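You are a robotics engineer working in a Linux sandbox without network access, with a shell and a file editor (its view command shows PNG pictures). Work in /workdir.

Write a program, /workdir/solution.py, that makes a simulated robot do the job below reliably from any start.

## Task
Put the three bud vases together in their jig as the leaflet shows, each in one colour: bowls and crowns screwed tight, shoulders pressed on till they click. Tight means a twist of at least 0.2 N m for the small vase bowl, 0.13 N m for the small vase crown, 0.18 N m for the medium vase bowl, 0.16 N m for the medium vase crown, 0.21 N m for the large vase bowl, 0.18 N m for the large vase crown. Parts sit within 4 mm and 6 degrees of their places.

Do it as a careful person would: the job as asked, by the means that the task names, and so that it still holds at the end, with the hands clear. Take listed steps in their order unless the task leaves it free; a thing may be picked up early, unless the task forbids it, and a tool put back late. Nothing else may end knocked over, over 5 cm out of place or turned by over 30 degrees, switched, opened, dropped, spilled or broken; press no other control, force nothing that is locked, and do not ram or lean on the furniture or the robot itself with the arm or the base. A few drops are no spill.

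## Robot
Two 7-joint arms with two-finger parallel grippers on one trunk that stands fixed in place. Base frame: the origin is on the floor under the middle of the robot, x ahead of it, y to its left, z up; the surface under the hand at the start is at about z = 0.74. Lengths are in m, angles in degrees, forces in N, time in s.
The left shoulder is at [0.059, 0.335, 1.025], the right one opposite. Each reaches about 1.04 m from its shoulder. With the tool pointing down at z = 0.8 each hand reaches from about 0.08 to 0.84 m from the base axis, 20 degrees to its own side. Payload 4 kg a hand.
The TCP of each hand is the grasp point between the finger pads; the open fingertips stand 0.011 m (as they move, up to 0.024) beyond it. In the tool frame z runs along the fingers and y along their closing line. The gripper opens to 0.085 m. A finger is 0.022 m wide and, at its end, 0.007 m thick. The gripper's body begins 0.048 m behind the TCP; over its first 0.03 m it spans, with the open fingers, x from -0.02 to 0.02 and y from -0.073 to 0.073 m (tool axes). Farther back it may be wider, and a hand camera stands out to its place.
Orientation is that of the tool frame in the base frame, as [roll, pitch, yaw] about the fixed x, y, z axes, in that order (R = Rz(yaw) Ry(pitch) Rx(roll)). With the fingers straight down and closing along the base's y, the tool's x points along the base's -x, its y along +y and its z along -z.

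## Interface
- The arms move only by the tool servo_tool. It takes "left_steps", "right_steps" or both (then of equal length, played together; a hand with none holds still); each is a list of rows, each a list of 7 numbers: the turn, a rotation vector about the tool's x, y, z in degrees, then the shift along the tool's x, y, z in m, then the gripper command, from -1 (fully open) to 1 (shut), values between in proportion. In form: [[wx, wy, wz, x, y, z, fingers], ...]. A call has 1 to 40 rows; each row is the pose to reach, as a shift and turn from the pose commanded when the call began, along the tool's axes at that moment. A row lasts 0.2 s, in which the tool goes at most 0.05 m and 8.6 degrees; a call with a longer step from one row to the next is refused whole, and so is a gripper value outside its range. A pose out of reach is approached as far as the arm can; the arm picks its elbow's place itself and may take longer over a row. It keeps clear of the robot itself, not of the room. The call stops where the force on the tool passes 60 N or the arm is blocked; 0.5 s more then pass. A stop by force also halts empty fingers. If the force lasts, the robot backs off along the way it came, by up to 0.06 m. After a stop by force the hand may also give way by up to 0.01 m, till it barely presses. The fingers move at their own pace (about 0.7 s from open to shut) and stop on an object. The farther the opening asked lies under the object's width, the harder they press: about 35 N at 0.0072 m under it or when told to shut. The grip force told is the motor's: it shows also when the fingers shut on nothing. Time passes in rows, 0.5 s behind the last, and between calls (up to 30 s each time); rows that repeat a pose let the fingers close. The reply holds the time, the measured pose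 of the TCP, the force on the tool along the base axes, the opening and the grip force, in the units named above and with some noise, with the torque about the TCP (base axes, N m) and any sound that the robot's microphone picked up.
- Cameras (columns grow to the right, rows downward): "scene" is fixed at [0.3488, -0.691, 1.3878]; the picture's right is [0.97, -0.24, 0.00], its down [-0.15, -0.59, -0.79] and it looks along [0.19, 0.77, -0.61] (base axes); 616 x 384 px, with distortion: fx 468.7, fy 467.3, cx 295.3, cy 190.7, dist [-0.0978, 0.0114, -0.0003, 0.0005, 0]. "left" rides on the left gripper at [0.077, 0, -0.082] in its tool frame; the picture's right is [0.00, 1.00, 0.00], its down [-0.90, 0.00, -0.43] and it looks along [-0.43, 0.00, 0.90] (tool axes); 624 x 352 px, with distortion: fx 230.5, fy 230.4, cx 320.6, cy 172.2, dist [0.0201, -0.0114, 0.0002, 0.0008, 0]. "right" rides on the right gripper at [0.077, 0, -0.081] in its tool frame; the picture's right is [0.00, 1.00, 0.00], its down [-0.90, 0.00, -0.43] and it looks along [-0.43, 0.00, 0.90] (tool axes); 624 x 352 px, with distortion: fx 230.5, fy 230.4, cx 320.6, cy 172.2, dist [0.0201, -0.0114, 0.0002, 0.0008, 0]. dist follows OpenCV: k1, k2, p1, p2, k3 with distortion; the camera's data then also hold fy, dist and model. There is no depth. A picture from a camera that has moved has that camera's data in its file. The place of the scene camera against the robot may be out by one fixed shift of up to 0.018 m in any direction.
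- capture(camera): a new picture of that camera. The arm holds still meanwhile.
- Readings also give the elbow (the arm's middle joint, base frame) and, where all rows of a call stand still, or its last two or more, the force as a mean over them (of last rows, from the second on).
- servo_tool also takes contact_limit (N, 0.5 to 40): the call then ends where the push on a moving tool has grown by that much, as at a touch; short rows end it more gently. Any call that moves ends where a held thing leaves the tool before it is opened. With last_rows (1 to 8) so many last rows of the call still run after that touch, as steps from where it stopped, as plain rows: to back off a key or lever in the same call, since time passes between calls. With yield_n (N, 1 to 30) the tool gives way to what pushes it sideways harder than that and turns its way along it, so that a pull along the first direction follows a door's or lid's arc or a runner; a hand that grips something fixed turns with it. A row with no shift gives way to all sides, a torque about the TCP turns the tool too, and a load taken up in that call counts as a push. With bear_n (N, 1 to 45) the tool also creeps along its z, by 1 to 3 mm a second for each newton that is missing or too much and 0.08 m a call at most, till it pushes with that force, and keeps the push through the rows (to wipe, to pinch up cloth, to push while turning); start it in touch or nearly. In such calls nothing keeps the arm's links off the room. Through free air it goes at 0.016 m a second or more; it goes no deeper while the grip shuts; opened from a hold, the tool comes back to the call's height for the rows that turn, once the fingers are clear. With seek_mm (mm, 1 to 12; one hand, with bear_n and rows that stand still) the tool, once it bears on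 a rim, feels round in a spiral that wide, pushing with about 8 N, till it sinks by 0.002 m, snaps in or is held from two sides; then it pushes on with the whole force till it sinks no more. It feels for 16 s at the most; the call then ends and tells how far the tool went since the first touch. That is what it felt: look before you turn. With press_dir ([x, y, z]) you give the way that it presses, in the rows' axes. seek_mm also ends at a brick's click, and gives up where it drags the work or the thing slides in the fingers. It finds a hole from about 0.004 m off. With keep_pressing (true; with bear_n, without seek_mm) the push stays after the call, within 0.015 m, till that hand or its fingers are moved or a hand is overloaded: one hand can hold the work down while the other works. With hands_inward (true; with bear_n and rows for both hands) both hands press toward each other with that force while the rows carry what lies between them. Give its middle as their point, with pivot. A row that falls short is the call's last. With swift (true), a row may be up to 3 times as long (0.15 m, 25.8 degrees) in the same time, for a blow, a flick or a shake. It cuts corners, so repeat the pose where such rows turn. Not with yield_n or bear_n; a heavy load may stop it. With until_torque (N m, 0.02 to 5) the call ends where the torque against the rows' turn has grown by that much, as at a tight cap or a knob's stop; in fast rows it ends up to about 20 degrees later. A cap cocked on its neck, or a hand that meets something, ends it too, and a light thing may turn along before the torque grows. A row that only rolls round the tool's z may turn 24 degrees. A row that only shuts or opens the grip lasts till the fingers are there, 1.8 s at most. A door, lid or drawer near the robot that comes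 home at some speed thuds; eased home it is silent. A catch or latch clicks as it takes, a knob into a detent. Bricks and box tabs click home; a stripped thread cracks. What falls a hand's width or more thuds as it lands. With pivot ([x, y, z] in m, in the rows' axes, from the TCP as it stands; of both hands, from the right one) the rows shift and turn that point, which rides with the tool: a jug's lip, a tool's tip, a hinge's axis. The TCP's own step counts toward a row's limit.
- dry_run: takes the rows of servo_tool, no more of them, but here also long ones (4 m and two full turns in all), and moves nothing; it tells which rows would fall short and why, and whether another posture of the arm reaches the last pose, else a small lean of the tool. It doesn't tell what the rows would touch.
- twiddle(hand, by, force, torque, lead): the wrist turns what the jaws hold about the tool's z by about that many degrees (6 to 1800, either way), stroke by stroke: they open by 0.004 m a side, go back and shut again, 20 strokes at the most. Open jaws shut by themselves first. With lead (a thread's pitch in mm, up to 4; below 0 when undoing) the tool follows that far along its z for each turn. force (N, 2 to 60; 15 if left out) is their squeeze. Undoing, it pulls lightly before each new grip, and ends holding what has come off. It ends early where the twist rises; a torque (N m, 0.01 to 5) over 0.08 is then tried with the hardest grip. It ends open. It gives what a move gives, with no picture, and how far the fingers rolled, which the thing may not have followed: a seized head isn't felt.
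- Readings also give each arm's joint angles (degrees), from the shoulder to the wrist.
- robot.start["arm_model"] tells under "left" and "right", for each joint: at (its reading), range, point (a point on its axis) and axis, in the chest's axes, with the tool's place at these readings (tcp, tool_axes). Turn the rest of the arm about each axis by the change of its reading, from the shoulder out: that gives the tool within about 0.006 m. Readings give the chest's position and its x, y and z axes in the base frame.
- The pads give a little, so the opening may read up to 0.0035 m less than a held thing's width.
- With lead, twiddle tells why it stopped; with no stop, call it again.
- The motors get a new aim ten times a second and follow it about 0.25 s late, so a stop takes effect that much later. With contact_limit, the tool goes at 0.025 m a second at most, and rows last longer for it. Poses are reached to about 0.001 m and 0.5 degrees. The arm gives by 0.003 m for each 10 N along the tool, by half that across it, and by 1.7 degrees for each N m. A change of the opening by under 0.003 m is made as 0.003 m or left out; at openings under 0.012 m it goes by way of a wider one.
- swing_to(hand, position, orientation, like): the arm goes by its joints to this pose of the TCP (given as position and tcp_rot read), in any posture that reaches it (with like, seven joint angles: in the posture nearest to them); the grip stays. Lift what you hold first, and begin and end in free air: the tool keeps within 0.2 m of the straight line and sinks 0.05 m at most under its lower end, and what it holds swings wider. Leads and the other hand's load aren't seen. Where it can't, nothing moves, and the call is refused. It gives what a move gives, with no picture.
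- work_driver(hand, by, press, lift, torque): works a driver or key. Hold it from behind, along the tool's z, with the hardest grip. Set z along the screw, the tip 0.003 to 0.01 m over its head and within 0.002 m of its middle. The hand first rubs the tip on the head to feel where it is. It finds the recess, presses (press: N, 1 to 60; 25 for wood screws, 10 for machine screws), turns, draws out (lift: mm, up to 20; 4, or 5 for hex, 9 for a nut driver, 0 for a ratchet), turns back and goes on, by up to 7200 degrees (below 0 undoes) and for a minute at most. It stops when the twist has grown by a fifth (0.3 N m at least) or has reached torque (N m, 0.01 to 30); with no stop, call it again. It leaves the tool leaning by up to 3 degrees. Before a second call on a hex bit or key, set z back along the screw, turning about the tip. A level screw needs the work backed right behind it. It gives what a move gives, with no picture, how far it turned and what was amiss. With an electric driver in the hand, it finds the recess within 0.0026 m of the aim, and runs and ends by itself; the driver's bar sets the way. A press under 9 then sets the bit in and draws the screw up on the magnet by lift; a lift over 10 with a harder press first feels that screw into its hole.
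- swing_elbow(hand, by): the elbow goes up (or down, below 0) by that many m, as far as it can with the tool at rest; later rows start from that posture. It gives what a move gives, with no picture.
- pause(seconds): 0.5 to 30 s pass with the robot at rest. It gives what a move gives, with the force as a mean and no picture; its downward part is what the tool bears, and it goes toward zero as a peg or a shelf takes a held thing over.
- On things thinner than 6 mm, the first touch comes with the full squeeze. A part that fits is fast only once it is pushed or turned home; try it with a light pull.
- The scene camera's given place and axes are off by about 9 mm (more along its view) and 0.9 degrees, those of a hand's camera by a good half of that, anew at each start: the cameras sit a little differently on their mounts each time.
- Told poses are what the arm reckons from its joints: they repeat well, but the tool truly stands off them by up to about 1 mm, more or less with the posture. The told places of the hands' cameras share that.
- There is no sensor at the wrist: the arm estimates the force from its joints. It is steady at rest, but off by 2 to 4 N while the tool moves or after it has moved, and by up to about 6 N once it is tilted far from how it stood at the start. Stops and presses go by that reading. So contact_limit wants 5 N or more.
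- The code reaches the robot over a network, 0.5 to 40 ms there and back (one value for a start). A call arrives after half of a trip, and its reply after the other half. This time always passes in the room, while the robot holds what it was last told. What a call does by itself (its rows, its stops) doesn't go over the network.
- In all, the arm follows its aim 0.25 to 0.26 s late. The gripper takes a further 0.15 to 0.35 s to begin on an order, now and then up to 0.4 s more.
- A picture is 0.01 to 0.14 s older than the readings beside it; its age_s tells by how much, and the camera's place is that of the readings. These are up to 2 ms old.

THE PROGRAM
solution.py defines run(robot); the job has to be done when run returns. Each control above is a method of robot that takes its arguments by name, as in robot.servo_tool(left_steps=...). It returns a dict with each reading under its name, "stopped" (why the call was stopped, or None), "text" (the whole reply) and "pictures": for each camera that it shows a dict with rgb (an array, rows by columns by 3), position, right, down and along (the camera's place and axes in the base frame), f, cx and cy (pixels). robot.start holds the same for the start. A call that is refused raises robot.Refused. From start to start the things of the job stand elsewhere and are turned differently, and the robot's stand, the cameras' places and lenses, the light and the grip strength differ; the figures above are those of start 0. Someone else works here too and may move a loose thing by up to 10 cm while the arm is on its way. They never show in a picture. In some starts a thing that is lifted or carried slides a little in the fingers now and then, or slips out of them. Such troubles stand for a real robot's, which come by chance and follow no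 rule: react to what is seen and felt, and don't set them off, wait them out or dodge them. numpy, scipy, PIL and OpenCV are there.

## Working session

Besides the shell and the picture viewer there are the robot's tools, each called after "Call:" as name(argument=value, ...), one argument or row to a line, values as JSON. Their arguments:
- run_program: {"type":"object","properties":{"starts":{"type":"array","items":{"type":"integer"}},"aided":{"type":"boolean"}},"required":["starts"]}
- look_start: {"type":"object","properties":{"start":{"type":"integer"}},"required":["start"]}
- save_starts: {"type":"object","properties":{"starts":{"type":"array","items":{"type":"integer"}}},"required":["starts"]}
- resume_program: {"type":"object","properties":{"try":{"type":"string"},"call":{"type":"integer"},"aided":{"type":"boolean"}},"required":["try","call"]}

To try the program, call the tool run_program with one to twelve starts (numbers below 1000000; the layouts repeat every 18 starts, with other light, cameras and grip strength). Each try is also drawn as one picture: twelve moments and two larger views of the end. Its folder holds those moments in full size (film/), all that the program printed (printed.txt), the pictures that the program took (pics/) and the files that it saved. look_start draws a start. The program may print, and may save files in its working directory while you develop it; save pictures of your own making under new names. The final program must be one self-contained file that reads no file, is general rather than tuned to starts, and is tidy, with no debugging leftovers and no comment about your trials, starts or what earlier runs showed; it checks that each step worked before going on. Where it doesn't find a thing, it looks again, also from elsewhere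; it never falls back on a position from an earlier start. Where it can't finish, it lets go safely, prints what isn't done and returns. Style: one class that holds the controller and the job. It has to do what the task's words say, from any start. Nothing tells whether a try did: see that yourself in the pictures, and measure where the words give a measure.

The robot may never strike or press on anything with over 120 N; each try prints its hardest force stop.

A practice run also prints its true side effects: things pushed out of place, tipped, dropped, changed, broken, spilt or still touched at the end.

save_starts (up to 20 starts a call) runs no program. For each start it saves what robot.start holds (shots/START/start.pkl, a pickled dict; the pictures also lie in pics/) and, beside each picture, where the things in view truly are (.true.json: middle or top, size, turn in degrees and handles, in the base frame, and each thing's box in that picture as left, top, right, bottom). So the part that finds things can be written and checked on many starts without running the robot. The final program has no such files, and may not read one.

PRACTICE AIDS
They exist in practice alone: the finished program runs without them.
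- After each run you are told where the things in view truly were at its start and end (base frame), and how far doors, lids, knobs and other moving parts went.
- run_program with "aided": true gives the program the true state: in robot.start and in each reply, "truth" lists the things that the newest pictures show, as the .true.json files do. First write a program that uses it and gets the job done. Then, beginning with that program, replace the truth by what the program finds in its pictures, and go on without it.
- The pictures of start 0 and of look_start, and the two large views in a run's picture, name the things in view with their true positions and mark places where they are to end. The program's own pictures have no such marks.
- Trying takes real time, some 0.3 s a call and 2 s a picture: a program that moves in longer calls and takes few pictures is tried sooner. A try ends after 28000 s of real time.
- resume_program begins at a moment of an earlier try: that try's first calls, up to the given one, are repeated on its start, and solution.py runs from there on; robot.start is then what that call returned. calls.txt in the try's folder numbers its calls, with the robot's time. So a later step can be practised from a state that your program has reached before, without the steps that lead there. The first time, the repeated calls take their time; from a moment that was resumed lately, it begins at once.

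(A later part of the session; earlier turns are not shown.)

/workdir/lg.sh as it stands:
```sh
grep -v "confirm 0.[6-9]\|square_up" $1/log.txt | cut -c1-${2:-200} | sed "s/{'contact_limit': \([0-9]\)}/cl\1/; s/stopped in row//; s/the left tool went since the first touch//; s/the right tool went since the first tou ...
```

```bash
cd /workdir && ./lg.sh runs/025_start109 170 | grep -v "seated\|recognise"
```

```text
  82.2 #49    jig [0.5622, -0.0211] [0.5624, -0.0205] wall 0.572 tilted []
  82.2 #49 PICK small foot left [0.678, 0.082, 0.8] yaw -22 roll -0 pitch 0->0 w 0.005 to seat
  82.2 #49    SLIDE 0.0 mm -4 deg
 123.5 #69    servo cl6 gap 4.9 F [-0.5, 0.5, 0.1] [' 6  touch']
 128.8 #70    servo {'bear_n': 10, 'seek_mm': 3} gap -0.3 F [0.4, -0.2, 1.6] [': [-0.0017, 0.0001, -0.0051]', ' 4 : 
joined the small vase foot
 131.9 #72 PICK medium foot left [0.723, 0.246, 0.805] yaw -8 roll -0 pitch 0->0 w 0.006 to seat
 146.6 #84    DROP medium foot row 8 of 23 rel [0.118, 0.115, 0.019] []
setback: the medium vase foot was dropped (test)
 160.8 #90    found medium foot [0.683, 0.1, 0.74] tilt 0 err[0.7, -0.6, -0.6] tilt 0 dyaw -0.1
 160.8 #90 PICK medium foot left [0.683, 0.1, 0.805] yaw -21 roll -0 pitch 0->0 w 0.006 to seat
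 176.4 #102    servo {} z 0.8356 F [-0.9, 1.4, 1.0] [' 5 : the held thing left the tool']
setback: the medium vase foot slipped out of the fingers
 192.7 #109    found medium foot [0.673, 0.082, 0.74] tilt 0 err[0.9, -1.1, -0.6] tilt 0 dyaw 0.1
 192.7 #109 PICK medium foot left [0.673, 0.082, 0.805] yaw -22 roll -0 pitch 0->0 w 0.006 to seat
 215.7 #125    servo cl6 gap 3.3 F [-0.7, 0.7, -1.9] [' 6  touch']
 233.0 #126    servo {'bear_n': 10, 'seek_mm': 3} gap -0.1 F [1.3, 2.5, 5.7] [': [-0.0016, -0.0004, -0.0001]']
joined the medium vase foot
 237.4 #129 PICK large foot left [0.401, 0.186, 0.81] yaw -24 roll -0 pitch 0->0 w 0.008 to seat
 237.4 #129    SLIDE 5.7 mm -4 deg
 262.5 #148    servo cl6 gap -0.2 F [-1.5, 1.1, 1.2] [' 8  touch']
joined the large vase foot
 265.4 #150 PICK small stem right [0.634, -0.061, 0.767] yaw 5 roll -0 pitch 0->0 w 0.02 to seat
 265.4 #150    SLIDE 0.0 mm -4 deg
 287.5 #163    servo {} z 0.8541 F [1.0, -0.3, -0.2] [' 6 : the held thing left the tool']
setback: the small vase stem slipped out of the fingers
 301.6 #170    found small stem [0.643, -0.031, 0.748] tilt 76 err[0.4, -0.1, -0.1] tilt 107
 319.8 #176    found small stem [0.642, -0.032, 0.747] tilt 75 err[0.3, -0.2, -0.1] tilt 107
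 319.8 #176 PICK small stem right [0.639, -0.04, 0.771] yaw 27 roll -0 pitch 0->0 w 0.023 to [0.44, -0.04]
 342.3 #186    servo cl6 z 0.7707 F [-0.7, -1.0, 1.4] [' 12  touch']
 361.9 #194    found small stem [0.429, -0.043, 0.748] tilt 76 err[-0.3, -0.4, -0.1] tilt 107
 379.7 #200    found small stem [0.43, -0.044, 0.747] tilt 74 err[-0.2, -0.7, -0.1] tilt 107
 379.7 #200 PICK small stem right [0.439, -0.045, 0.768] yaw -6 roll -0 pitch -0->60 w 0.02 to [0.41, -0.04]
 419.6 #221    found small stem [0.419, -0.04, 0.74] tilt 0 err[0.3, 0.1, -0.4] tilt 180
 419.6 #221 PICK small stem right [0.419, -0.04, 0.767] yaw 39 roll -0 pitch 0->0 w 0.02 to seat
 438.8 #234    measure 0.78 [-0.7, -0.3] err[0.6, -0.8, -0.6] tilt 0 dyaw 0.0 | held err[0.5, -0.7, -0.2] tilt 180
 447.1 #239    servo cl6 gap 0.2 F [1.7, 0.4, 0.4] [' 19  touch']
joined the small vase stem
 451.4 #242 PICK medium stem left [0.593, 0.27, 0.769] yaw -7 roll -0 pitch 0->0 w 0.02 to seat
 451.4 #242    SLIDE 1.7 mm 0 deg
 480.1 #259    measure 0.87 [-0.6, -0.5] err[-0.4, -0.6, -0.6] tilt 0 dyaw -0.1 | held err[0.9, -0.7, 2.1] tilt 0
 488.5 #264    servo cl6 gap 2.1 F [-0.6, -0.6, 0.7] [' 19  touch']
joined the medium vase stem
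 491.3 #266 PICK large stem right [0.54, -0.256, 0.771] yaw 9 roll -0 pitch 0->0 w 0.021 to seat
 491.3 #266    SLIDE 1.7 mm -4 deg
 515.3 #282    measure 0.80 [3.5, 0.4] err[2.9, -0.0, -4.2] tilt 8 dyaw -1.0 | held err[-0.7, -0.9, 1.3] tilt 4
 523.0 #287    servo cl6 gap 6.8 F [2.8, -0.2, 0.8] [' 16  touch']
joined the large vase stem
 525.8 #289 PICK small bowl right [0.454, -0.296, 0.78] yaw 5 roll -0 pitch 0->0 w 0.044 to seat
 543.4 #301    DROP small bowl row 3 of 6 rel [-0.001, 0.099, 0.08] []
setback: the small vase bowl was dropped (test)
 565.4 #309    found small bowl [0.5, 0.054, 0.748] tilt 60 err[0.4, -0.6, -0.0] tilt 59
 583.7 #315    found small bowl [0.5, 0.054, 0.748] tilt 60 err[0.6, -0.7, -0.1] tilt 59
 583.7 #315 PICK small bowl left [0.481, 0.036, 0.776] yaw -104 roll 26 pitch 4->60 w 0.044 to [0.43, 0.05]
 617.0 #328    servo cl6 z 0.7762 F [0.4, -1.5, -0.9] [' 13  touch']
 618.5 #329 PICK small bowl right [0.439, 0.059, 0.78] yaw 46 roll -0 pitch 0->0 w 0.044 to seat
 647.5 #344    measure 0.80 [0.3, -0.0] err[-0.4, -0.5, 0.3] tilt 180 | held err[0.9, -0.2, -0.0] tilt 1
 650.9 #346    servo cl6 gap -0.3 F [0.6, -0.6, -0.3] [' 8  touch']
 654.2 #347    servo {'bear_n': 5} gap -0.6 F [-2.4, -2.4, 4.7] []
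 717.0 #348    twiddle 1260 ['fingers rolled: 750.0', 'strokes: 5']
 757.5 #349    twiddle 1260 ['fingers rolled: 270.0', 'strokes: 4', 'stopped: the twist at the wrist rose to the torque asked for']
joined the small vase bowl
 760.1 #351 PICK medium bowl right [0.672, -0.412, 0.783] yaw -7 roll -0 pitch 0->0 w 0.052 to seat
 760.1 #351    SLIDE 0.0 mm 7 deg
 783.0 #366    measure 0.83 [-1.0, -0.4] err[0.4, 0.1, -0.0] tilt 0 | held err[3.0, -1.0, -0.1] tilt 7
 788.6 #371    servo cl6 gap 3.2 F [1.4, -1.0, 0.5] [' 6  touch']
setback: the medium vase bowl does not go into its place
 796.6 #374    servo cl6 z 0.7852 F [1.9, -1.9, 0.8] [' 12  touch']
 798.1 #375 PICK medium bowl right [0.42, -0.022, 0.783] yaw 41 roll -0 pitch 0->0 w 0.052 to seat
 799.8 #377 PICK medium bowl right [0.415, -0.025, 0.783] yaw 11 roll -0 pitch 0->0 w 0.052 to seat
 813.9 #389    measure 0.84 [-0.9, -0.3] err[0.4, 0.2, -0.0] tilt 0 | held err[0.3, -0.1, 0.4] tilt 0
 818.0 #392    servo cl6 gap 0.2 F [-0.3, -0.4, -0.8] [' 8  touch']
 821.4 #393    servo {'bear_n': 5} gap -0.6 F [0.2, -0.5, 4.6] []
 880.6 #394    twiddle 1260 ['fingers rolled: 770.0', 'strokes: 5']
 917.3 #395    twiddle 1260 ['fingers rolled: 200.0', 'strokes: 4', 'stopped: the twist at the wrist rose to the torque asked for']
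joined the medium vase bowl
 919.7 #397 PICK large bowl right [0.811, -0.347, 0.785] yaw -1 roll -0 pitch 20->20 w 0.06 to [0.65, -0.42]
 940.8 #410    servo cl6 z 0.7856 F [0.9, 0.8, -0.3] [' 14  touch']
 942.3 #411 PICK large bowl right [0.652, -0.422, 0.786] yaw -8 roll -0 pitch 0->0 w 0.06 to seat
 942.3 #411    SLIDE 5.1 mm 4 deg
 961.1 #426    measure 0.81 [-1.3, 0.0] err[-71.9, 14.6, 47.7] tilt 103 | held err[3.6, -1.0, 5.4] tilt 4
 966.3 #431    servo cl6 gap 6.8 F [1.3, 0.4, -0.7] [' 3  touch']
setback: the large vase bowl does not go into its place
 974.1 #434    servo cl6 z 0.7909 F [-0.1, -1.4, 0.4] [' 10  touch']
 975.7 #435 PICK large bowl right [0.42, -0.121, 0.786] yaw 30 roll -0 pitch 0->0 w 0.06 to seat
 992.0 #450    measure 0.83 [-1.1, 0.2] err[-71.7, 14.7, 47.7] tilt 103 | held err[0.9, -0.5, 0.3] tilt 0
 997.1 #454    servo cl6 gap -0.4 F [1.3, -0.9, -0.1] [' 7  touch']
1000.4 #455    servo {'bear_n': 5} gap -0.8 F [1.9, -2.1, 4.0] []
1061.5 #456    twiddle 1260 ['fingers rolled: 790.0', 'strokes: 5']
1097.9 #457    twiddle 1260 ['fingers rolled: 193.0', 'strokes: 4', 'stopped: the twist at the wrist rose to the torque asked for']
joined the large vase bowl
1100.2 #459 PICK small shoulder right [0.624, -0.316, 0.764] yaw -48 roll -0 pitch 0->0 w 0.043 to seat
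1122.7 #473    DROP small shoulder row 3 of 6 rel [0.001, 0.099, 0.11] []
setback: the small vase shoulder was dropped (test)
1144.8 #481    found small shoulder [0.483, -0.002, 0.765] tilt 122 err[0.9, -0.7, 0.1] tilt 121
1163.8 #487    found small shoulder [0.483, -0.002, 0.765] tilt 122 err[0.7, -0.8, -0.0] tilt 121
1163.8 #487 PICK small shoulder left [0.481, 0.011, 0.778] yaw 71 roll -25 pitch -34->60 w 0.043 to [0.42, -0.01]
1210.6 #508    found small shoulder [0.42, -0.006, 0.74] tilt 0 err[0.4, -1.1, 0.4] tilt 0
1210.6 #508 PICK small shoulder left [0.42, -0.006, 0.764] yaw -43 roll -0 pitch 0->0 w 0.043 to seat
1230.9 #523    measure 0.91 [-0.4, 0.7] err[-0.1, -0.4, 0.1] tilt 0 | held err[0.6, -1.3, 0.3] tilt 1
1236.5 #528    servo cl6 gap -0.3 F [-0.9, -0.6, 1.7] [' 6  touch']
1246.3 #535    servo cl6 z 0.8923 F [-0.7, -0.5, 0.8] [' 8  touch']
1248.4 #536    servo {'bear_n': 28} z 0.8912 F [-5.1, 4.2, 28.0] ['heard: snap']
joined the small vase shoulder
1255.6 #541 PICK medium shoulder left [0.769, 0.011, 0.766] yaw -5 roll -0 pitch 25->25 w 0.051 to [0.65, 0.2]
1274.6 #552    servo cl6 z 0.7656 F [-1.1, -0.7, 1.2] [' 13  touch']
1276.1 #553 PICK medium shoulder left [0.652, 0.198, 0.764] yaw -13 roll -0 pitch 0->0 w 0.05 to seat
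1276.1 #553    SLIDE 2.3 mm 0 deg
1297.0 #568    measure 0.94 [-0.7, 0.0] err[0.5, -1.1, -0.0] tilt 0 | held err[0.1, -0.2, 2.8] tilt 0
1302.8 #573    servo cl6 gap 2.5 F [-1.7, -0.2, 2.1] [' 6  touch']
setback: the medium vase shoulder does not go into its place
1311.7 #576    servo cl6 z 0.7661 F [-0.2, 0.4, 0.5] [' 11  touch']
1313.2 #577 PICK medium shoulder left [0.421, -0.02, 0.763] yaw -45 roll -0 pitch 0->0 w 0.051 to seat
1328.3 #589    measure 0.94 [-0.8, 0.0] err[0.4, -1.1, -0.0] tilt 0 | held err[0.8, -0.8, -0.1] tilt 0
1334.4 #594    servo cl6 gap 0.5 F [-0.7, -0.8, 1.7] [' 8  touch']
1344.0 #601    servo cl6 z 0.9088 F [-1.4, -0.6, 0.4] [' 7  touch']
1346.2 #602    servo {'bear_n': 28} z 0.9072 F [-4.6, 3.2, 28.7] ['heard: snap']
joined the medium vase shoulder
1351.2 #606 PICK large shoulder right [0.623, -0.227, 0.763] yaw -29 roll -0 pitch 0->0 w 0.058 to seat
1376.5 #621    DROP large shoulder row 4 of 6 rel [-0.001, -0.1, 0.131] []
setback: the large vase shoulder was dropped (test)
1388.1 #627    found large shoulder [0.464, -0.019, 0.774] tilt 124 err[0.7, 0.1, 0.6] tilt 122
1406.4 #633    found large shoulder [0.464, -0.019, 0.774] tilt 124 err[0.2, -0.0, 0.4] tilt 122
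1406.4 #633 PICK large shoulder right [0.468, -0.024, 0.785] yaw 132 roll -0 pitch 0->0 w 0.058 to [0.41, -0.02]
1428.6 #645    servo cl6 z 0.7848 F [0.9, -2.9, 0.5] [' 13  touch']
1448.7 #653    found large shoulder [0.403, -0.016, 0.774] tilt 123 err[0.2, -0.2, 1.3] tilt 122
1468.2 #659    found large shoulder [0.403, -0.016, 0.773] tilt 123 err[0.4, -0.3, 1.3] tilt 122
1468.2 #659 PICK large shoulder right [0.409, -0.018, 0.784] yaw -18 roll -0 pitch 0->0 w 0.058 to [0.39, -0.02]
1491.9 #672    servo cl6 z 0.7849 F [1.1, -0.3, 0.4] [' 13  touch']
1507.4 #680    found large shoulder [0.38, -0.023, 0.774] tilt 124 err[0.2, -0.3, 1.4] tilt 122
1527.0 #686    found large shoulder [0.38, -0.023, 0.774] tilt 123 err[0.2, -0.0, 1.4] tilt 122
1527.0 #686 PICK large shoulder right [0.386, -0.023, 0.785] yaw 2 roll -0 pitch -0->0 w 0.058 to [0.37, -0.02]
1550.0 #699    servo cl6 z 0.7854 F [1.9, 0.7, 0.3] [' 13  touch']
1565.4 #707    found large shoulder [0.362, -0.022, 0.774] tilt 123 err[0.6, 0.2, 1.4] tilt 122
1584.1 #713    found large shoulder [0.362, -0.022, 0.774] tilt 123 err[0.7, 0.2, 1.4] tilt 122
1584.1 #713 PICK large shoulder right [0.374, -0.021, 0.785] yaw 4 roll -0 pitch -35->60 w 0.058 to [0.36, -0.01]
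1629.9 #734    found large shoulder [0.381, -0.021, 0.74] tilt 0 err[0.0, -0.6, 0.1] tilt 0
1629.9 #734 PICK large shoulder right [0.381, -0.021, 0.763] yaw 44 roll -0 pitch 0->0 w 0.058 to seat
1651.8 #749    measure 0.91 [-0.7, 0.7] err[-0.3, 0.3, 0.4] tilt 0 | held err[0.1, -0.8, -0.1] tilt 0
1657.7 #754    servo cl6 gap -0.2 F [0.9, -0.6, 0.8] [' 7  touch']
1667.6 #761    servo cl6 z 0.9241 F [0.2, -1.1, 0.2] [' 7  touch']
1669.7 #762    servo {'bear_n': 28} z 0.9227 F [-3.5, -4.1, 28.4] ['heard: snap']
joined the large vase shoulder
1676.2 #767 PICK small crown right [0.694, -0.054, 0.779] yaw 64 roll -0 pitch 0->0 w 0.037 to seat
1676.2 #767    SLIDE 0.0 mm 7 deg
1695.2 #779    measure 0.79 [-0.5, -0.2] err[-0.2, -0.7, -0.0] tilt 0 | held err[3.8, -0.7, -0.3] tilt 7
1700.7 #784    servo cl6 gap 4.2 F [1.0, -0.5, 0.9] [' 5  touch']
setback: the small vase crown does not go into its place
1710.0 #787    servo cl6 z 0.7808 F [-0.5, -1.6, -0.7] [' 13  touch']
1711.5 #788 PICK small crown right [0.439, 0.039, 0.779] yaw 54 roll -0 pitch 0->0 w 0.037 to seat
1713.3 #790 PICK small crown right [0.435, 0.035, 0.779] yaw 84 roll -0 pitch 0->0 w 0.037 to seat
1731.5 #805    measure 0.81 [-0.5, -0.1] err[-0.2, -0.6, -0.0] tilt 0 | held err[0.2, -1.5, -0.5] tilt 0
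1737.3 #810    servo cl6 gap 0.3 F [1.6, -0.7, 1.2] [' 6  touch']
1740.6 #811    servo {'bear_n': 5} gap 0.0 F [-1.0, -2.2, 6.1] []
1809.3 #812    twiddle 900 ['fingers rolled: 616.0', 'strokes: 6', 'stopped: the twist at the wrist rose to the torque asked for']
joined the small vase crown
1811.6 #814 PICK medium crown right [0.701, -0.124, 0.782] yaw 18 roll -0 pitch 0->0 w 0.043 to seat
1831.7 #829    measure 0.90 [-0.1, -0.6] err[0.3, -0.0, 0.5] tilt 0 | held err[0.1, -0.0, -0.5] tilt 1
1835.1 #831    servo cl6 gap 0.3 F [0.1, -0.3, -0.4] [' 8  touch']
1838.5 #832    servo {'bear_n': 5} gap -0.2 F [-0.1, 0.0, 3.3] []
1905.0 #833    twiddle 900 ['fingers rolled: 603.0', 'strokes: 6', 'stopped: the twist at the wrist rose to the torque asked for']
joined the medium vase crown
1907.2 #835 PICK large crown left [0.915, 0.258, 0.782] yaw -26 roll -0 pitch 45->45 w 0.049 to [0.41, 0.03]
1946.0 #851    servo cl6 z 0.7824 F [1.2, -0.1, -1.3] [' 13  touch']
1947.7 #852 PICK large crown right [0.421, 0.039, 0.784] yaw 46 roll -0 pitch 0->0 w 0.05 to seat
1947.7 #852    SLIDE 0.0 mm 4 deg
1977.4 #866    measure 0.88 [0.0, 0.6] err[0.4, 0.1, -0.6] tilt 0 | held err[2.1, 0.9, -1.0] tilt 5
1980.3 #868    servo cl6 gap 3.1 F [-0.5, -1.3, 0.6] [' 6  touch']
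setback: the large vase crown does not go into its place
1990.0 #871    servo cl6 z 0.7844 F [1.4, -1.0, 1.2] [' 13  touch']
1991.6 #872 PICK large crown right [0.42, -0.121, 0.784] yaw 40 roll -0 pitch 0->0 w 0.05 to seat
2008.6 #887    measure 0.87 [0.0, 0.6] err[0.4, 0.1, -0.6] tilt 0 | held err[-0.6, -0.4, -0.3] tilt 0
2013.6 #891    servo cl6 gap -0.2 F [-0.4, -0.9, 0.3] [' 7  touch']
2016.9 #892    servo {'bear_n': 5} gap -0.6 F [0.6, -0.5, 2.9] []
2083.5 #893    twiddle 900 ['fingers rolled: 623.0', 'strokes: 6', 'stopped: the twist at the wrist rose to the torque asked for']
joined the large vase crown
all three vases are put together
2105.4 #903 END real 3840s cpu 82s elbow-wall 0.143 {'servo_tool': (644, 2366), 'swing_to': (12, 45), 'capture': (238, 307), 'twiddle': (9, 1021)}
```

```bash
cd /workdir && ls && wc -l src/*.py
```

```text
TORTURE
__pycache__
build.py
cal0.pkl
cal1.py
calls.py
dev.py
devlog.py
ed.py
fit_outline.py
gl.py
grab.py
lg.sh
lint.py
load13.py
mech.py
mkdev.py
pics
rp.py
runs
sheet.py
shots
side.py
sm.sh
solution.py
src
st.py
st110.py
start0
stats.py
stats2.py
t1.py
t10.py
t11.py
t12.py
t13.py
t14.py
t15.py
t16.py
t17.py
t18.py
t19.py
t2.py
t20.py
t21.py
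t22.py
t23.py
t24.py
t25.py
t26.py
t3.py
t4.py
t5.py
t6.py
t7.py
t8.py
t9.py
t_cal.py
t_col.py
t_dots.py
t_fit.py
t_ik.py
t_jig.py
t_ortho.py
t_ov.py
t_plan.py
t_rec.py
t_seg.py
t_v.py
v
vase.py
vlib.py
xlib.py
  198 src/a_head.py
  259 src/b_move.py
  168 src/c_jig.py
  173 src/d_see.py
  224 src/e_find.py
  191 src/f_plan.py
   75 src/g_handle.py
  107 src/h_join.py
   73 src/i_job.py
 1468 total
```

```bash
cd /workdir && ./lg.sh runs/025_start111 170 | grep -v "seated\|recognise" | head -150
```

```text
  85.1 #50    jig [0.5115, 0.0299] [0.5114, 0.0299] wall 0.624 tilted []
  85.1 #50 PICK small foot left [0.532, 0.24, 0.8] yaw -11 roll -0 pitch 0->0 w 0.005 to seat
  85.1 #50    SLIDE 0.0 mm 4 deg
 122.3 #70    servo cl6 gap 5.0 F [2.3, 2.2, 0.1] [' 6  touch']
 139.6 #71    servo {'bear_n': 10, 'seek_mm': 3} gap 3.0 F [5.1, -0.2, 5.0] [': [-0.001, 0.0, -0.0012]']
setback: the small vase foot does not go into its place
 147.8 #75    servo cl6 z 0.8015 F [0.1, 1.0, 0.3] [' 10  touch']
 149.5 #76 PICK small foot left [0.466, 0.27, 0.8] yaw -9 roll -0 pitch 0->0 w 0.005 to seat
 171.4 #94    servo cl6 gap -0.4 F [2.0, 0.4, 0.8] [' 8  touch']
joined the small vase foot
 174.4 #96 PICK medium foot left [0.512, 0.436, 0.805] yaw 13 roll -0 pitch 0->0 w 0.006 to seat
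 200.7 #113    servo cl6 gap 0.1 F [1.9, 1.1, 0.1] [' 9  touch']
joined the medium vase foot
 203.6 #115 PICK large foot left [0.388, 0.062, 0.81] yaw -40 roll -0 pitch 0->0 w 0.008 to seat
 226.5 #133    servo cl6 gap -0.1 F [2.8, 0.5, 0.8] [' 9  touch']
joined the large vase foot
 229.3 #135 PICK small stem left [0.731, 0.117, 0.767] yaw -138 roll -0 pitch 0->0 w 0.02 to seat
 229.3 #135    SLIDE 0.0 mm 7 deg
 253.0 #150    measure 0.83 [0.0, -0.1] err[-0.5, -0.2, -0.6] tilt 0 dyaw 2.0 | held err[2.1, 0.3, -0.4] tilt 7
 258.5 #155    servo cl6 gap 25.8 F [2.4, 0.3, -0.3] [' 6  touch']
 264.6 #156    servo {'bear_n': 10, 'seek_mm': 3} gap -0.4 F [1.4, 0.5, 1.2] [': [0.0021, 0.0011, -0.026]', ' 4 : it
joined the small vase stem
 267.5 #158 PICK medium stem left [0.618, 0.479, 0.769] yaw 14 roll -0 pitch 0->0 w 0.02 to seat
 267.5 #158    SLIDE 3.4 mm 4 deg
 290.2 #173    measure 0.88 [0.1, -0.6] err[-0.4, -0.8, -0.6] tilt 0 dyaw 1.0 | held err[0.9, 0.1, 3.2] tilt 4
 297.2 #177    servo cl6 gap 3.6 F [1.7, 1.0, 0.5] [' 18  touch']
joined the medium vase stem
 300.2 #179 PICK large stem right [0.728, -0.074, 0.771] yaw 141 roll -0 pitch 0->0 w 0.021 to seat
 322.6 #189    DROP large stem row 19 of 25 rel [-0.024, -0.099, 0.095] []
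setback: the large vase stem was dropped (test)
 335.3 #195    found large stem [0.613, -0.156, 0.748] tilt 77 err[-0.7, -0.3, 0.1] tilt 77
 353.8 #201    found large stem [0.613, -0.156, 0.748] tilt 77 err[-0.4, -0.4, 0.1] tilt 77
 353.8 #201 PICK large stem right [0.625, -0.147, 0.769] yaw 36 roll -0 pitch -5->60 w 0.021 to [0.61, -0.4]
 378.3 #215 PICK large stem right [0.621, -0.39, 0.771] yaw 34 roll -0 pitch 0->0 w 0.021 to seat
 399.3 #230    measure 0.84 [-0.1, -0.1] err[-0.7, -0.2, -0.2] tilt 0 dyaw 0.0 | held err[-0.4, 0.4, 0.2] tilt 0
 405.3 #232    servo cl6 gap 0.1 F [-0.4, -0.7, 2.2] [' 22  touch']
joined the large vase stem
 410.5 #235 PICK small bowl right [0.398, -0.252, 0.78] yaw 44 roll -0 pitch 0->0 w 0.044 to seat
 430.9 #250    measure 0.83 [-0.5, 0.3] err[-0.1, -0.8, 0.3] tilt 0 | held err[-0.6, -0.2, 0.4] tilt 1
 436.8 #255    servo cl6 gap -0.2 F [0.0, -1.3, 1.3] [' 7  touch']
 440.1 #256    servo {'bear_n': 5} gap -0.6 F [1.9, -0.4, 4.7] []
 502.2 #257    twiddle 1260 ['fingers rolled: 750.0', 'strokes: 5']
 543.5 #258    twiddle 1260 ['fingers rolled: 270.0', 'strokes: 4', 'stopped: the twist at the wrist rose to the torque asked for']
joined the small vase bowl
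 545.7 #260 PICK medium bowl right [0.555, -0.232, 0.783] yaw 12 roll -0 pitch 0->0 w 0.052 to seat
 565.5 #274    DROP medium bowl row 3 of 6 rel [-0.0, -0.001, 0.087] []
setback: the medium vase bowl was dropped (test)
 577.7 #280    found medium bowl [0.385, 0.031, 0.778] tilt 180 err[-1.2, -0.1, 0.1] tilt 180
 596.0 #286    found medium bowl [0.385, 0.031, 0.778] tilt 180 err[-0.9, -0.2, 0.1] tilt 180
 596.0 #286 PICK medium bowl right [0.385, 0.03, 0.765] yaw 78 roll -0 pitch -20->60 w 0.052 to [0.37, 0.02]
 621.5 #299    servo cl6 z 0.7691 F [2.7, -0.8, 1.6] [' 17  touch']
 640.8 #307    found medium bowl [0.377, -0.004, 0.749] tilt 60 err[-0.7, -0.3, -0.1] tilt 58
 658.5 #313    found medium bowl [0.377, -0.004, 0.749] tilt 60 err[-1.0, -0.3, -0.2] tilt 58
 658.5 #313 PICK medium bowl left [0.36, 0.022, 0.776] yaw -58 roll -0 pitch 20->-35 w 0.052 to [0.37, -0.01]
 689.5 #328 PICK medium bowl left [0.37, -0.011, 0.783] yaw -48 roll -0 pitch 0->0 w 0.052 to seat
 707.2 #344    measure 0.86 [0.0, -0.3] err[-1.5, -0.5, -0.0] tilt 0 | held err[0.2, -0.0, -0.5] tilt 0
 713.0 #349    servo cl6 gap -0.2 F [1.7, 1.0, 2.3] [' 7  touch']
 716.5 #350    servo {'bear_n': 5} gap -0.3 F [2.2, 1.6, 2.3] []
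 778.8 #351    twiddle 1260 ['fingers rolled: 850.0', 'strokes: 6']
 804.7 #352    twiddle 1260 ['fingers rolled: 126.0', 'strokes: 3', 'stopped: the twist at the wrist rose to the torque asked for']
joined the medium vase bowl
 807.4 #354 PICK large bowl right [0.721, -0.182, 0.786] yaw -7 roll -0 pitch 0->0 w 0.06 to seat
 834.0 #370    measure 0.83 [-0.5, -0.4] err[0.0, -0.6, -0.3] tilt 0 | held err[0.6, -0.6, 0.1] tilt 0
 838.0 #373    servo cl6 gap -0.3 F [1.0, -2.3, 3.1] [' 7  touch']
 841.3 #374    servo {'bear_n': 5} gap -0.5 F [3.2, -0.8, 5.4] []
 902.2 #375    twiddle 1260 ['fingers rolled: 790.0', 'strokes: 5']
 938.2 #376    twiddle 1260 ['fingers rolled: 199.0', 'strokes: 4', 'stopped: the twist at the wrist rose to the torque asked for']
joined the large vase bowl
 940.4 #378 PICK small shoulder right [0.64, -0.306, 0.764] yaw 3 roll -0 pitch 0->0 w 0.043 to seat
 963.0 #392    DROP small shoulder row 4 of 6 rel [-0.001, 0.101, 0.109] []
setback: the small vase shoulder was dropped (test)
 985.5 #400    found small shoulder [0.384, 0.118, 0.765] tilt 122 err[0.0, -0.5, 0.1] tilt 121
1004.2 #406    found small shoulder [0.383, 0.118, 0.765] tilt 122 err[-0.1, -0.5, -0.0] tilt 121
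1004.2 #406 PICK small shoulder left [0.389, 0.118, 0.78] yaw -178 roll -0 pitch -0->0 w 0.043 to [0.38, 0.11]
1030.3 #419    servo cl6 z 0.7800 F [1.9, -0.5, -0.2] [' 13  touch']
1044.7 #427    found small shoulder [0.374, 0.103, 0.765] tilt 122 err[0.2, -0.1, 0.1] tilt 121
1062.7 #433    found small shoulder [0.374, 0.103, 0.765] tilt 122 err[0.3, -0.2, 0.0] tilt 121
1062.7 #433 PICK small shoulder left [0.379, 0.114, 0.776] yaw 41 roll -25 pitch -34->60 w 0.043 to [0.35, 0.09]
1109.9 #454    found small shoulder [0.367, 0.108, 0.74] tilt 0 err[-0.9, 0.1, 0.4] tilt 0
1109.9 #454 PICK small shoulder left [0.367, 0.108, 0.764] yaw -36 roll -0 pitch 0->0 w 0.043 to seat
1129.7 #469    measure 0.90 [-0.1, 0.3] err[-0.6, 0.2, 0.1] tilt 0 | held err[-0.5, -0.7, 0.2] tilt 1
1135.6 #474    servo cl6 gap -0.3 F [0.8, 0.8, 1.9] [' 7  touch']
1144.9 #481    servo cl6 z 0.8920 F [2.2, 1.3, 1.1] [' 5  touch']
1147.0 #482    servo {'bear_n': 28} z 0.8912 F [-3.4, 4.5, 28.2] ['heard: snap']
joined the small vase shoulder
1154.0 #487 PICK medium shoulder left [0.664, 0.021, 0.763] yaw -27 roll -0 pitch 0->0 w 0.051 to seat
1169.2 #498    DROP medium shoulder row 8 of 20 rel [0.075, -0.006, 0.119] []
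setback: the medium vase shoulder was dropped (test)
1182.8 #504    found medium shoulder [0.606, -0.006, 0.74] tilt 0 err[-0.7, -0.0, -0.0] tilt 0
1182.8 #504 PICK medium shoulder left [0.606, -0.006, 0.763] yaw -22 roll -0 pitch 0->0 w 0.051 to seat
1204.5 #519    measure 0.93 [0.1, 0.4] err[-0.5, 0.2, -0.0] tilt 0 | held err[-0.8, 0.2, 0.2] tilt 0
1210.4 #524    servo cl6 gap 0.2 F [2.0, 2.2, 0.1] [' 7  touch']
1218.5 #529    servo cl6 z 0.9083 F [1.8, 2.3, 2.3] [' 7  touch']
1220.6 #530    servo {'bear_n': 28} z 0.9071 F [-2.4, 6.2, 28.8] ['heard: snap']
joined the medium vase shoulder
1225.7 #534 PICK large shoulder left [0.401, -0.153, 0.763] yaw -25 roll -0 pitch 0->0 w 0.058 to seat
1239.7 #544    DROP large shoulder row 5 of 16 rel [-0.09, -0.144, 0.09] []
setback: the large vase shoulder was dropped (test)
1257.3 #551    found large shoulder [0.411, -0.134, 0.74] tilt 0 err[-0.9, -0.3, 0.1] tilt 0
1257.3 #551 PICK large shoulder right [0.411, -0.134, 0.763] yaw -10 roll -0 pitch 0->0 w 0.058 to seat
1279.0 #566    measure 0.92 [-0.6, -0.2] err[-1.1, -0.3, 0.4] tilt 0 | held err[-1.1, -0.3, 0.3] tilt 0
1284.7 #571    servo cl6 gap 0.2 F [2.0, -3.1, 0.4] [' 7  touch']
1294.5 #578    servo cl6 z 0.9239 F [-0.5, -1.8, 2.9] [' 7  touch']
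1296.6 #579    servo {'bear_n': 28} z 0.9225 F [-6.6, -4.3, 28.5] ['heard: snap']
joined the large vase shoulder
1302.6 #584 PICK small crown left [0.648, 0.149, 0.779] yaw -18 roll -0 pitch 0->0 w 0.037 to seat
1302.6 #584    SLIDE 2.6 mm 0 deg
1326.4 #598    measure 0.83 [0.5, 0.0] err[-0.1, -0.1, -0.0] tilt 0 | held err[-0.8, -0.0, 1.8] tilt 1
1332.0 #603    servo cl6 gap 2.9 F [2.1, 0.8, 1.3] [' 6  touch']
setback: the small vase crown does not go into its place
1336.5 #605    servo {} z 0.8749 F [3.9, 0.1, -0.7] [' 10 : the force on the tool passed its limit at 80 N (the readings are from after the stop)']
setback:  10 (left hand): the force on the tool passed its limit at 80 N (the readings are from after the stop); the commanded pose is now the measured one
1338.3 #606    servo {} z 0.8769 F [-0.7, -1.3, 4.6] ['heard: thud', ' 4 : the force on the tool passed its limit at 74 N (the readings are from after the s
setback: the small vase crown slipped out of the fingers
1353.7 #613    found small crown [0.402, 0.093, 0.749] tilt 72 err[-0.8, -0.2, 0.2] tilt 71
1374.7 #619    found small crown [0.402, 0.093, 0.749] tilt 72 err[-0.6, -0.2, 0.4] tilt 71
1374.7 #619 PICK small crown left [0.416, 0.075, 0.777] yaw -51 roll -0 pitch -5->60 w 0.037 to [0.38, 0.08]
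1406.5 #632    servo cl6 z 0.7740 F [5.7, 0.3, 0.8] [' 13  touch']
1408.4 #633 PICK small crown right [0.387, 0.09, 0.779] yaw 52 roll -0 pitch 0->0 w 0.037 to seat
1440.2 #650    measure -0.04 [0.5, 0.0] err[173.9, -12.1, 84.9] tilt 89 | held err[0.1, -0.6, -0.7] tilt 0
1447.7 #652    servo cl6 z 0.7795 F [0.0, -3.8, 0.4] [' 13  touch']
the small vase shoulder is not seen in its vase
the small vase bowl is not seen in its vase
the small vase stem is not seen in its vase
the small vase foot is not seen in its vase
setback: the small vase does not look as it should
1738.9 #719    found small bowl [0.418, 0.13, 0.74] tilt 0 err[49.2, -9.4, -5.0] tilt 89
1940.2 #765    found small bowl [0.418, 0.129, 0.74] tilt 0 err[49.5, -9.7, -5.0] tilt 89
setback: the small vase foot is not found
2324.9 #836    found small bowl [0.418, 0.13, 0.74] tilt 0 err[49.2, -9.5, -5.0] tilt 89
stopped: DEV too many sweeps
2426.6 #849 END real 4305s cpu 678s elbow-wall 0.173 {'servo_tool': (570, 2724), 'swing_to': (14, 47), 'capture': (259, 323), 'twiddle': (6, 500)}
```

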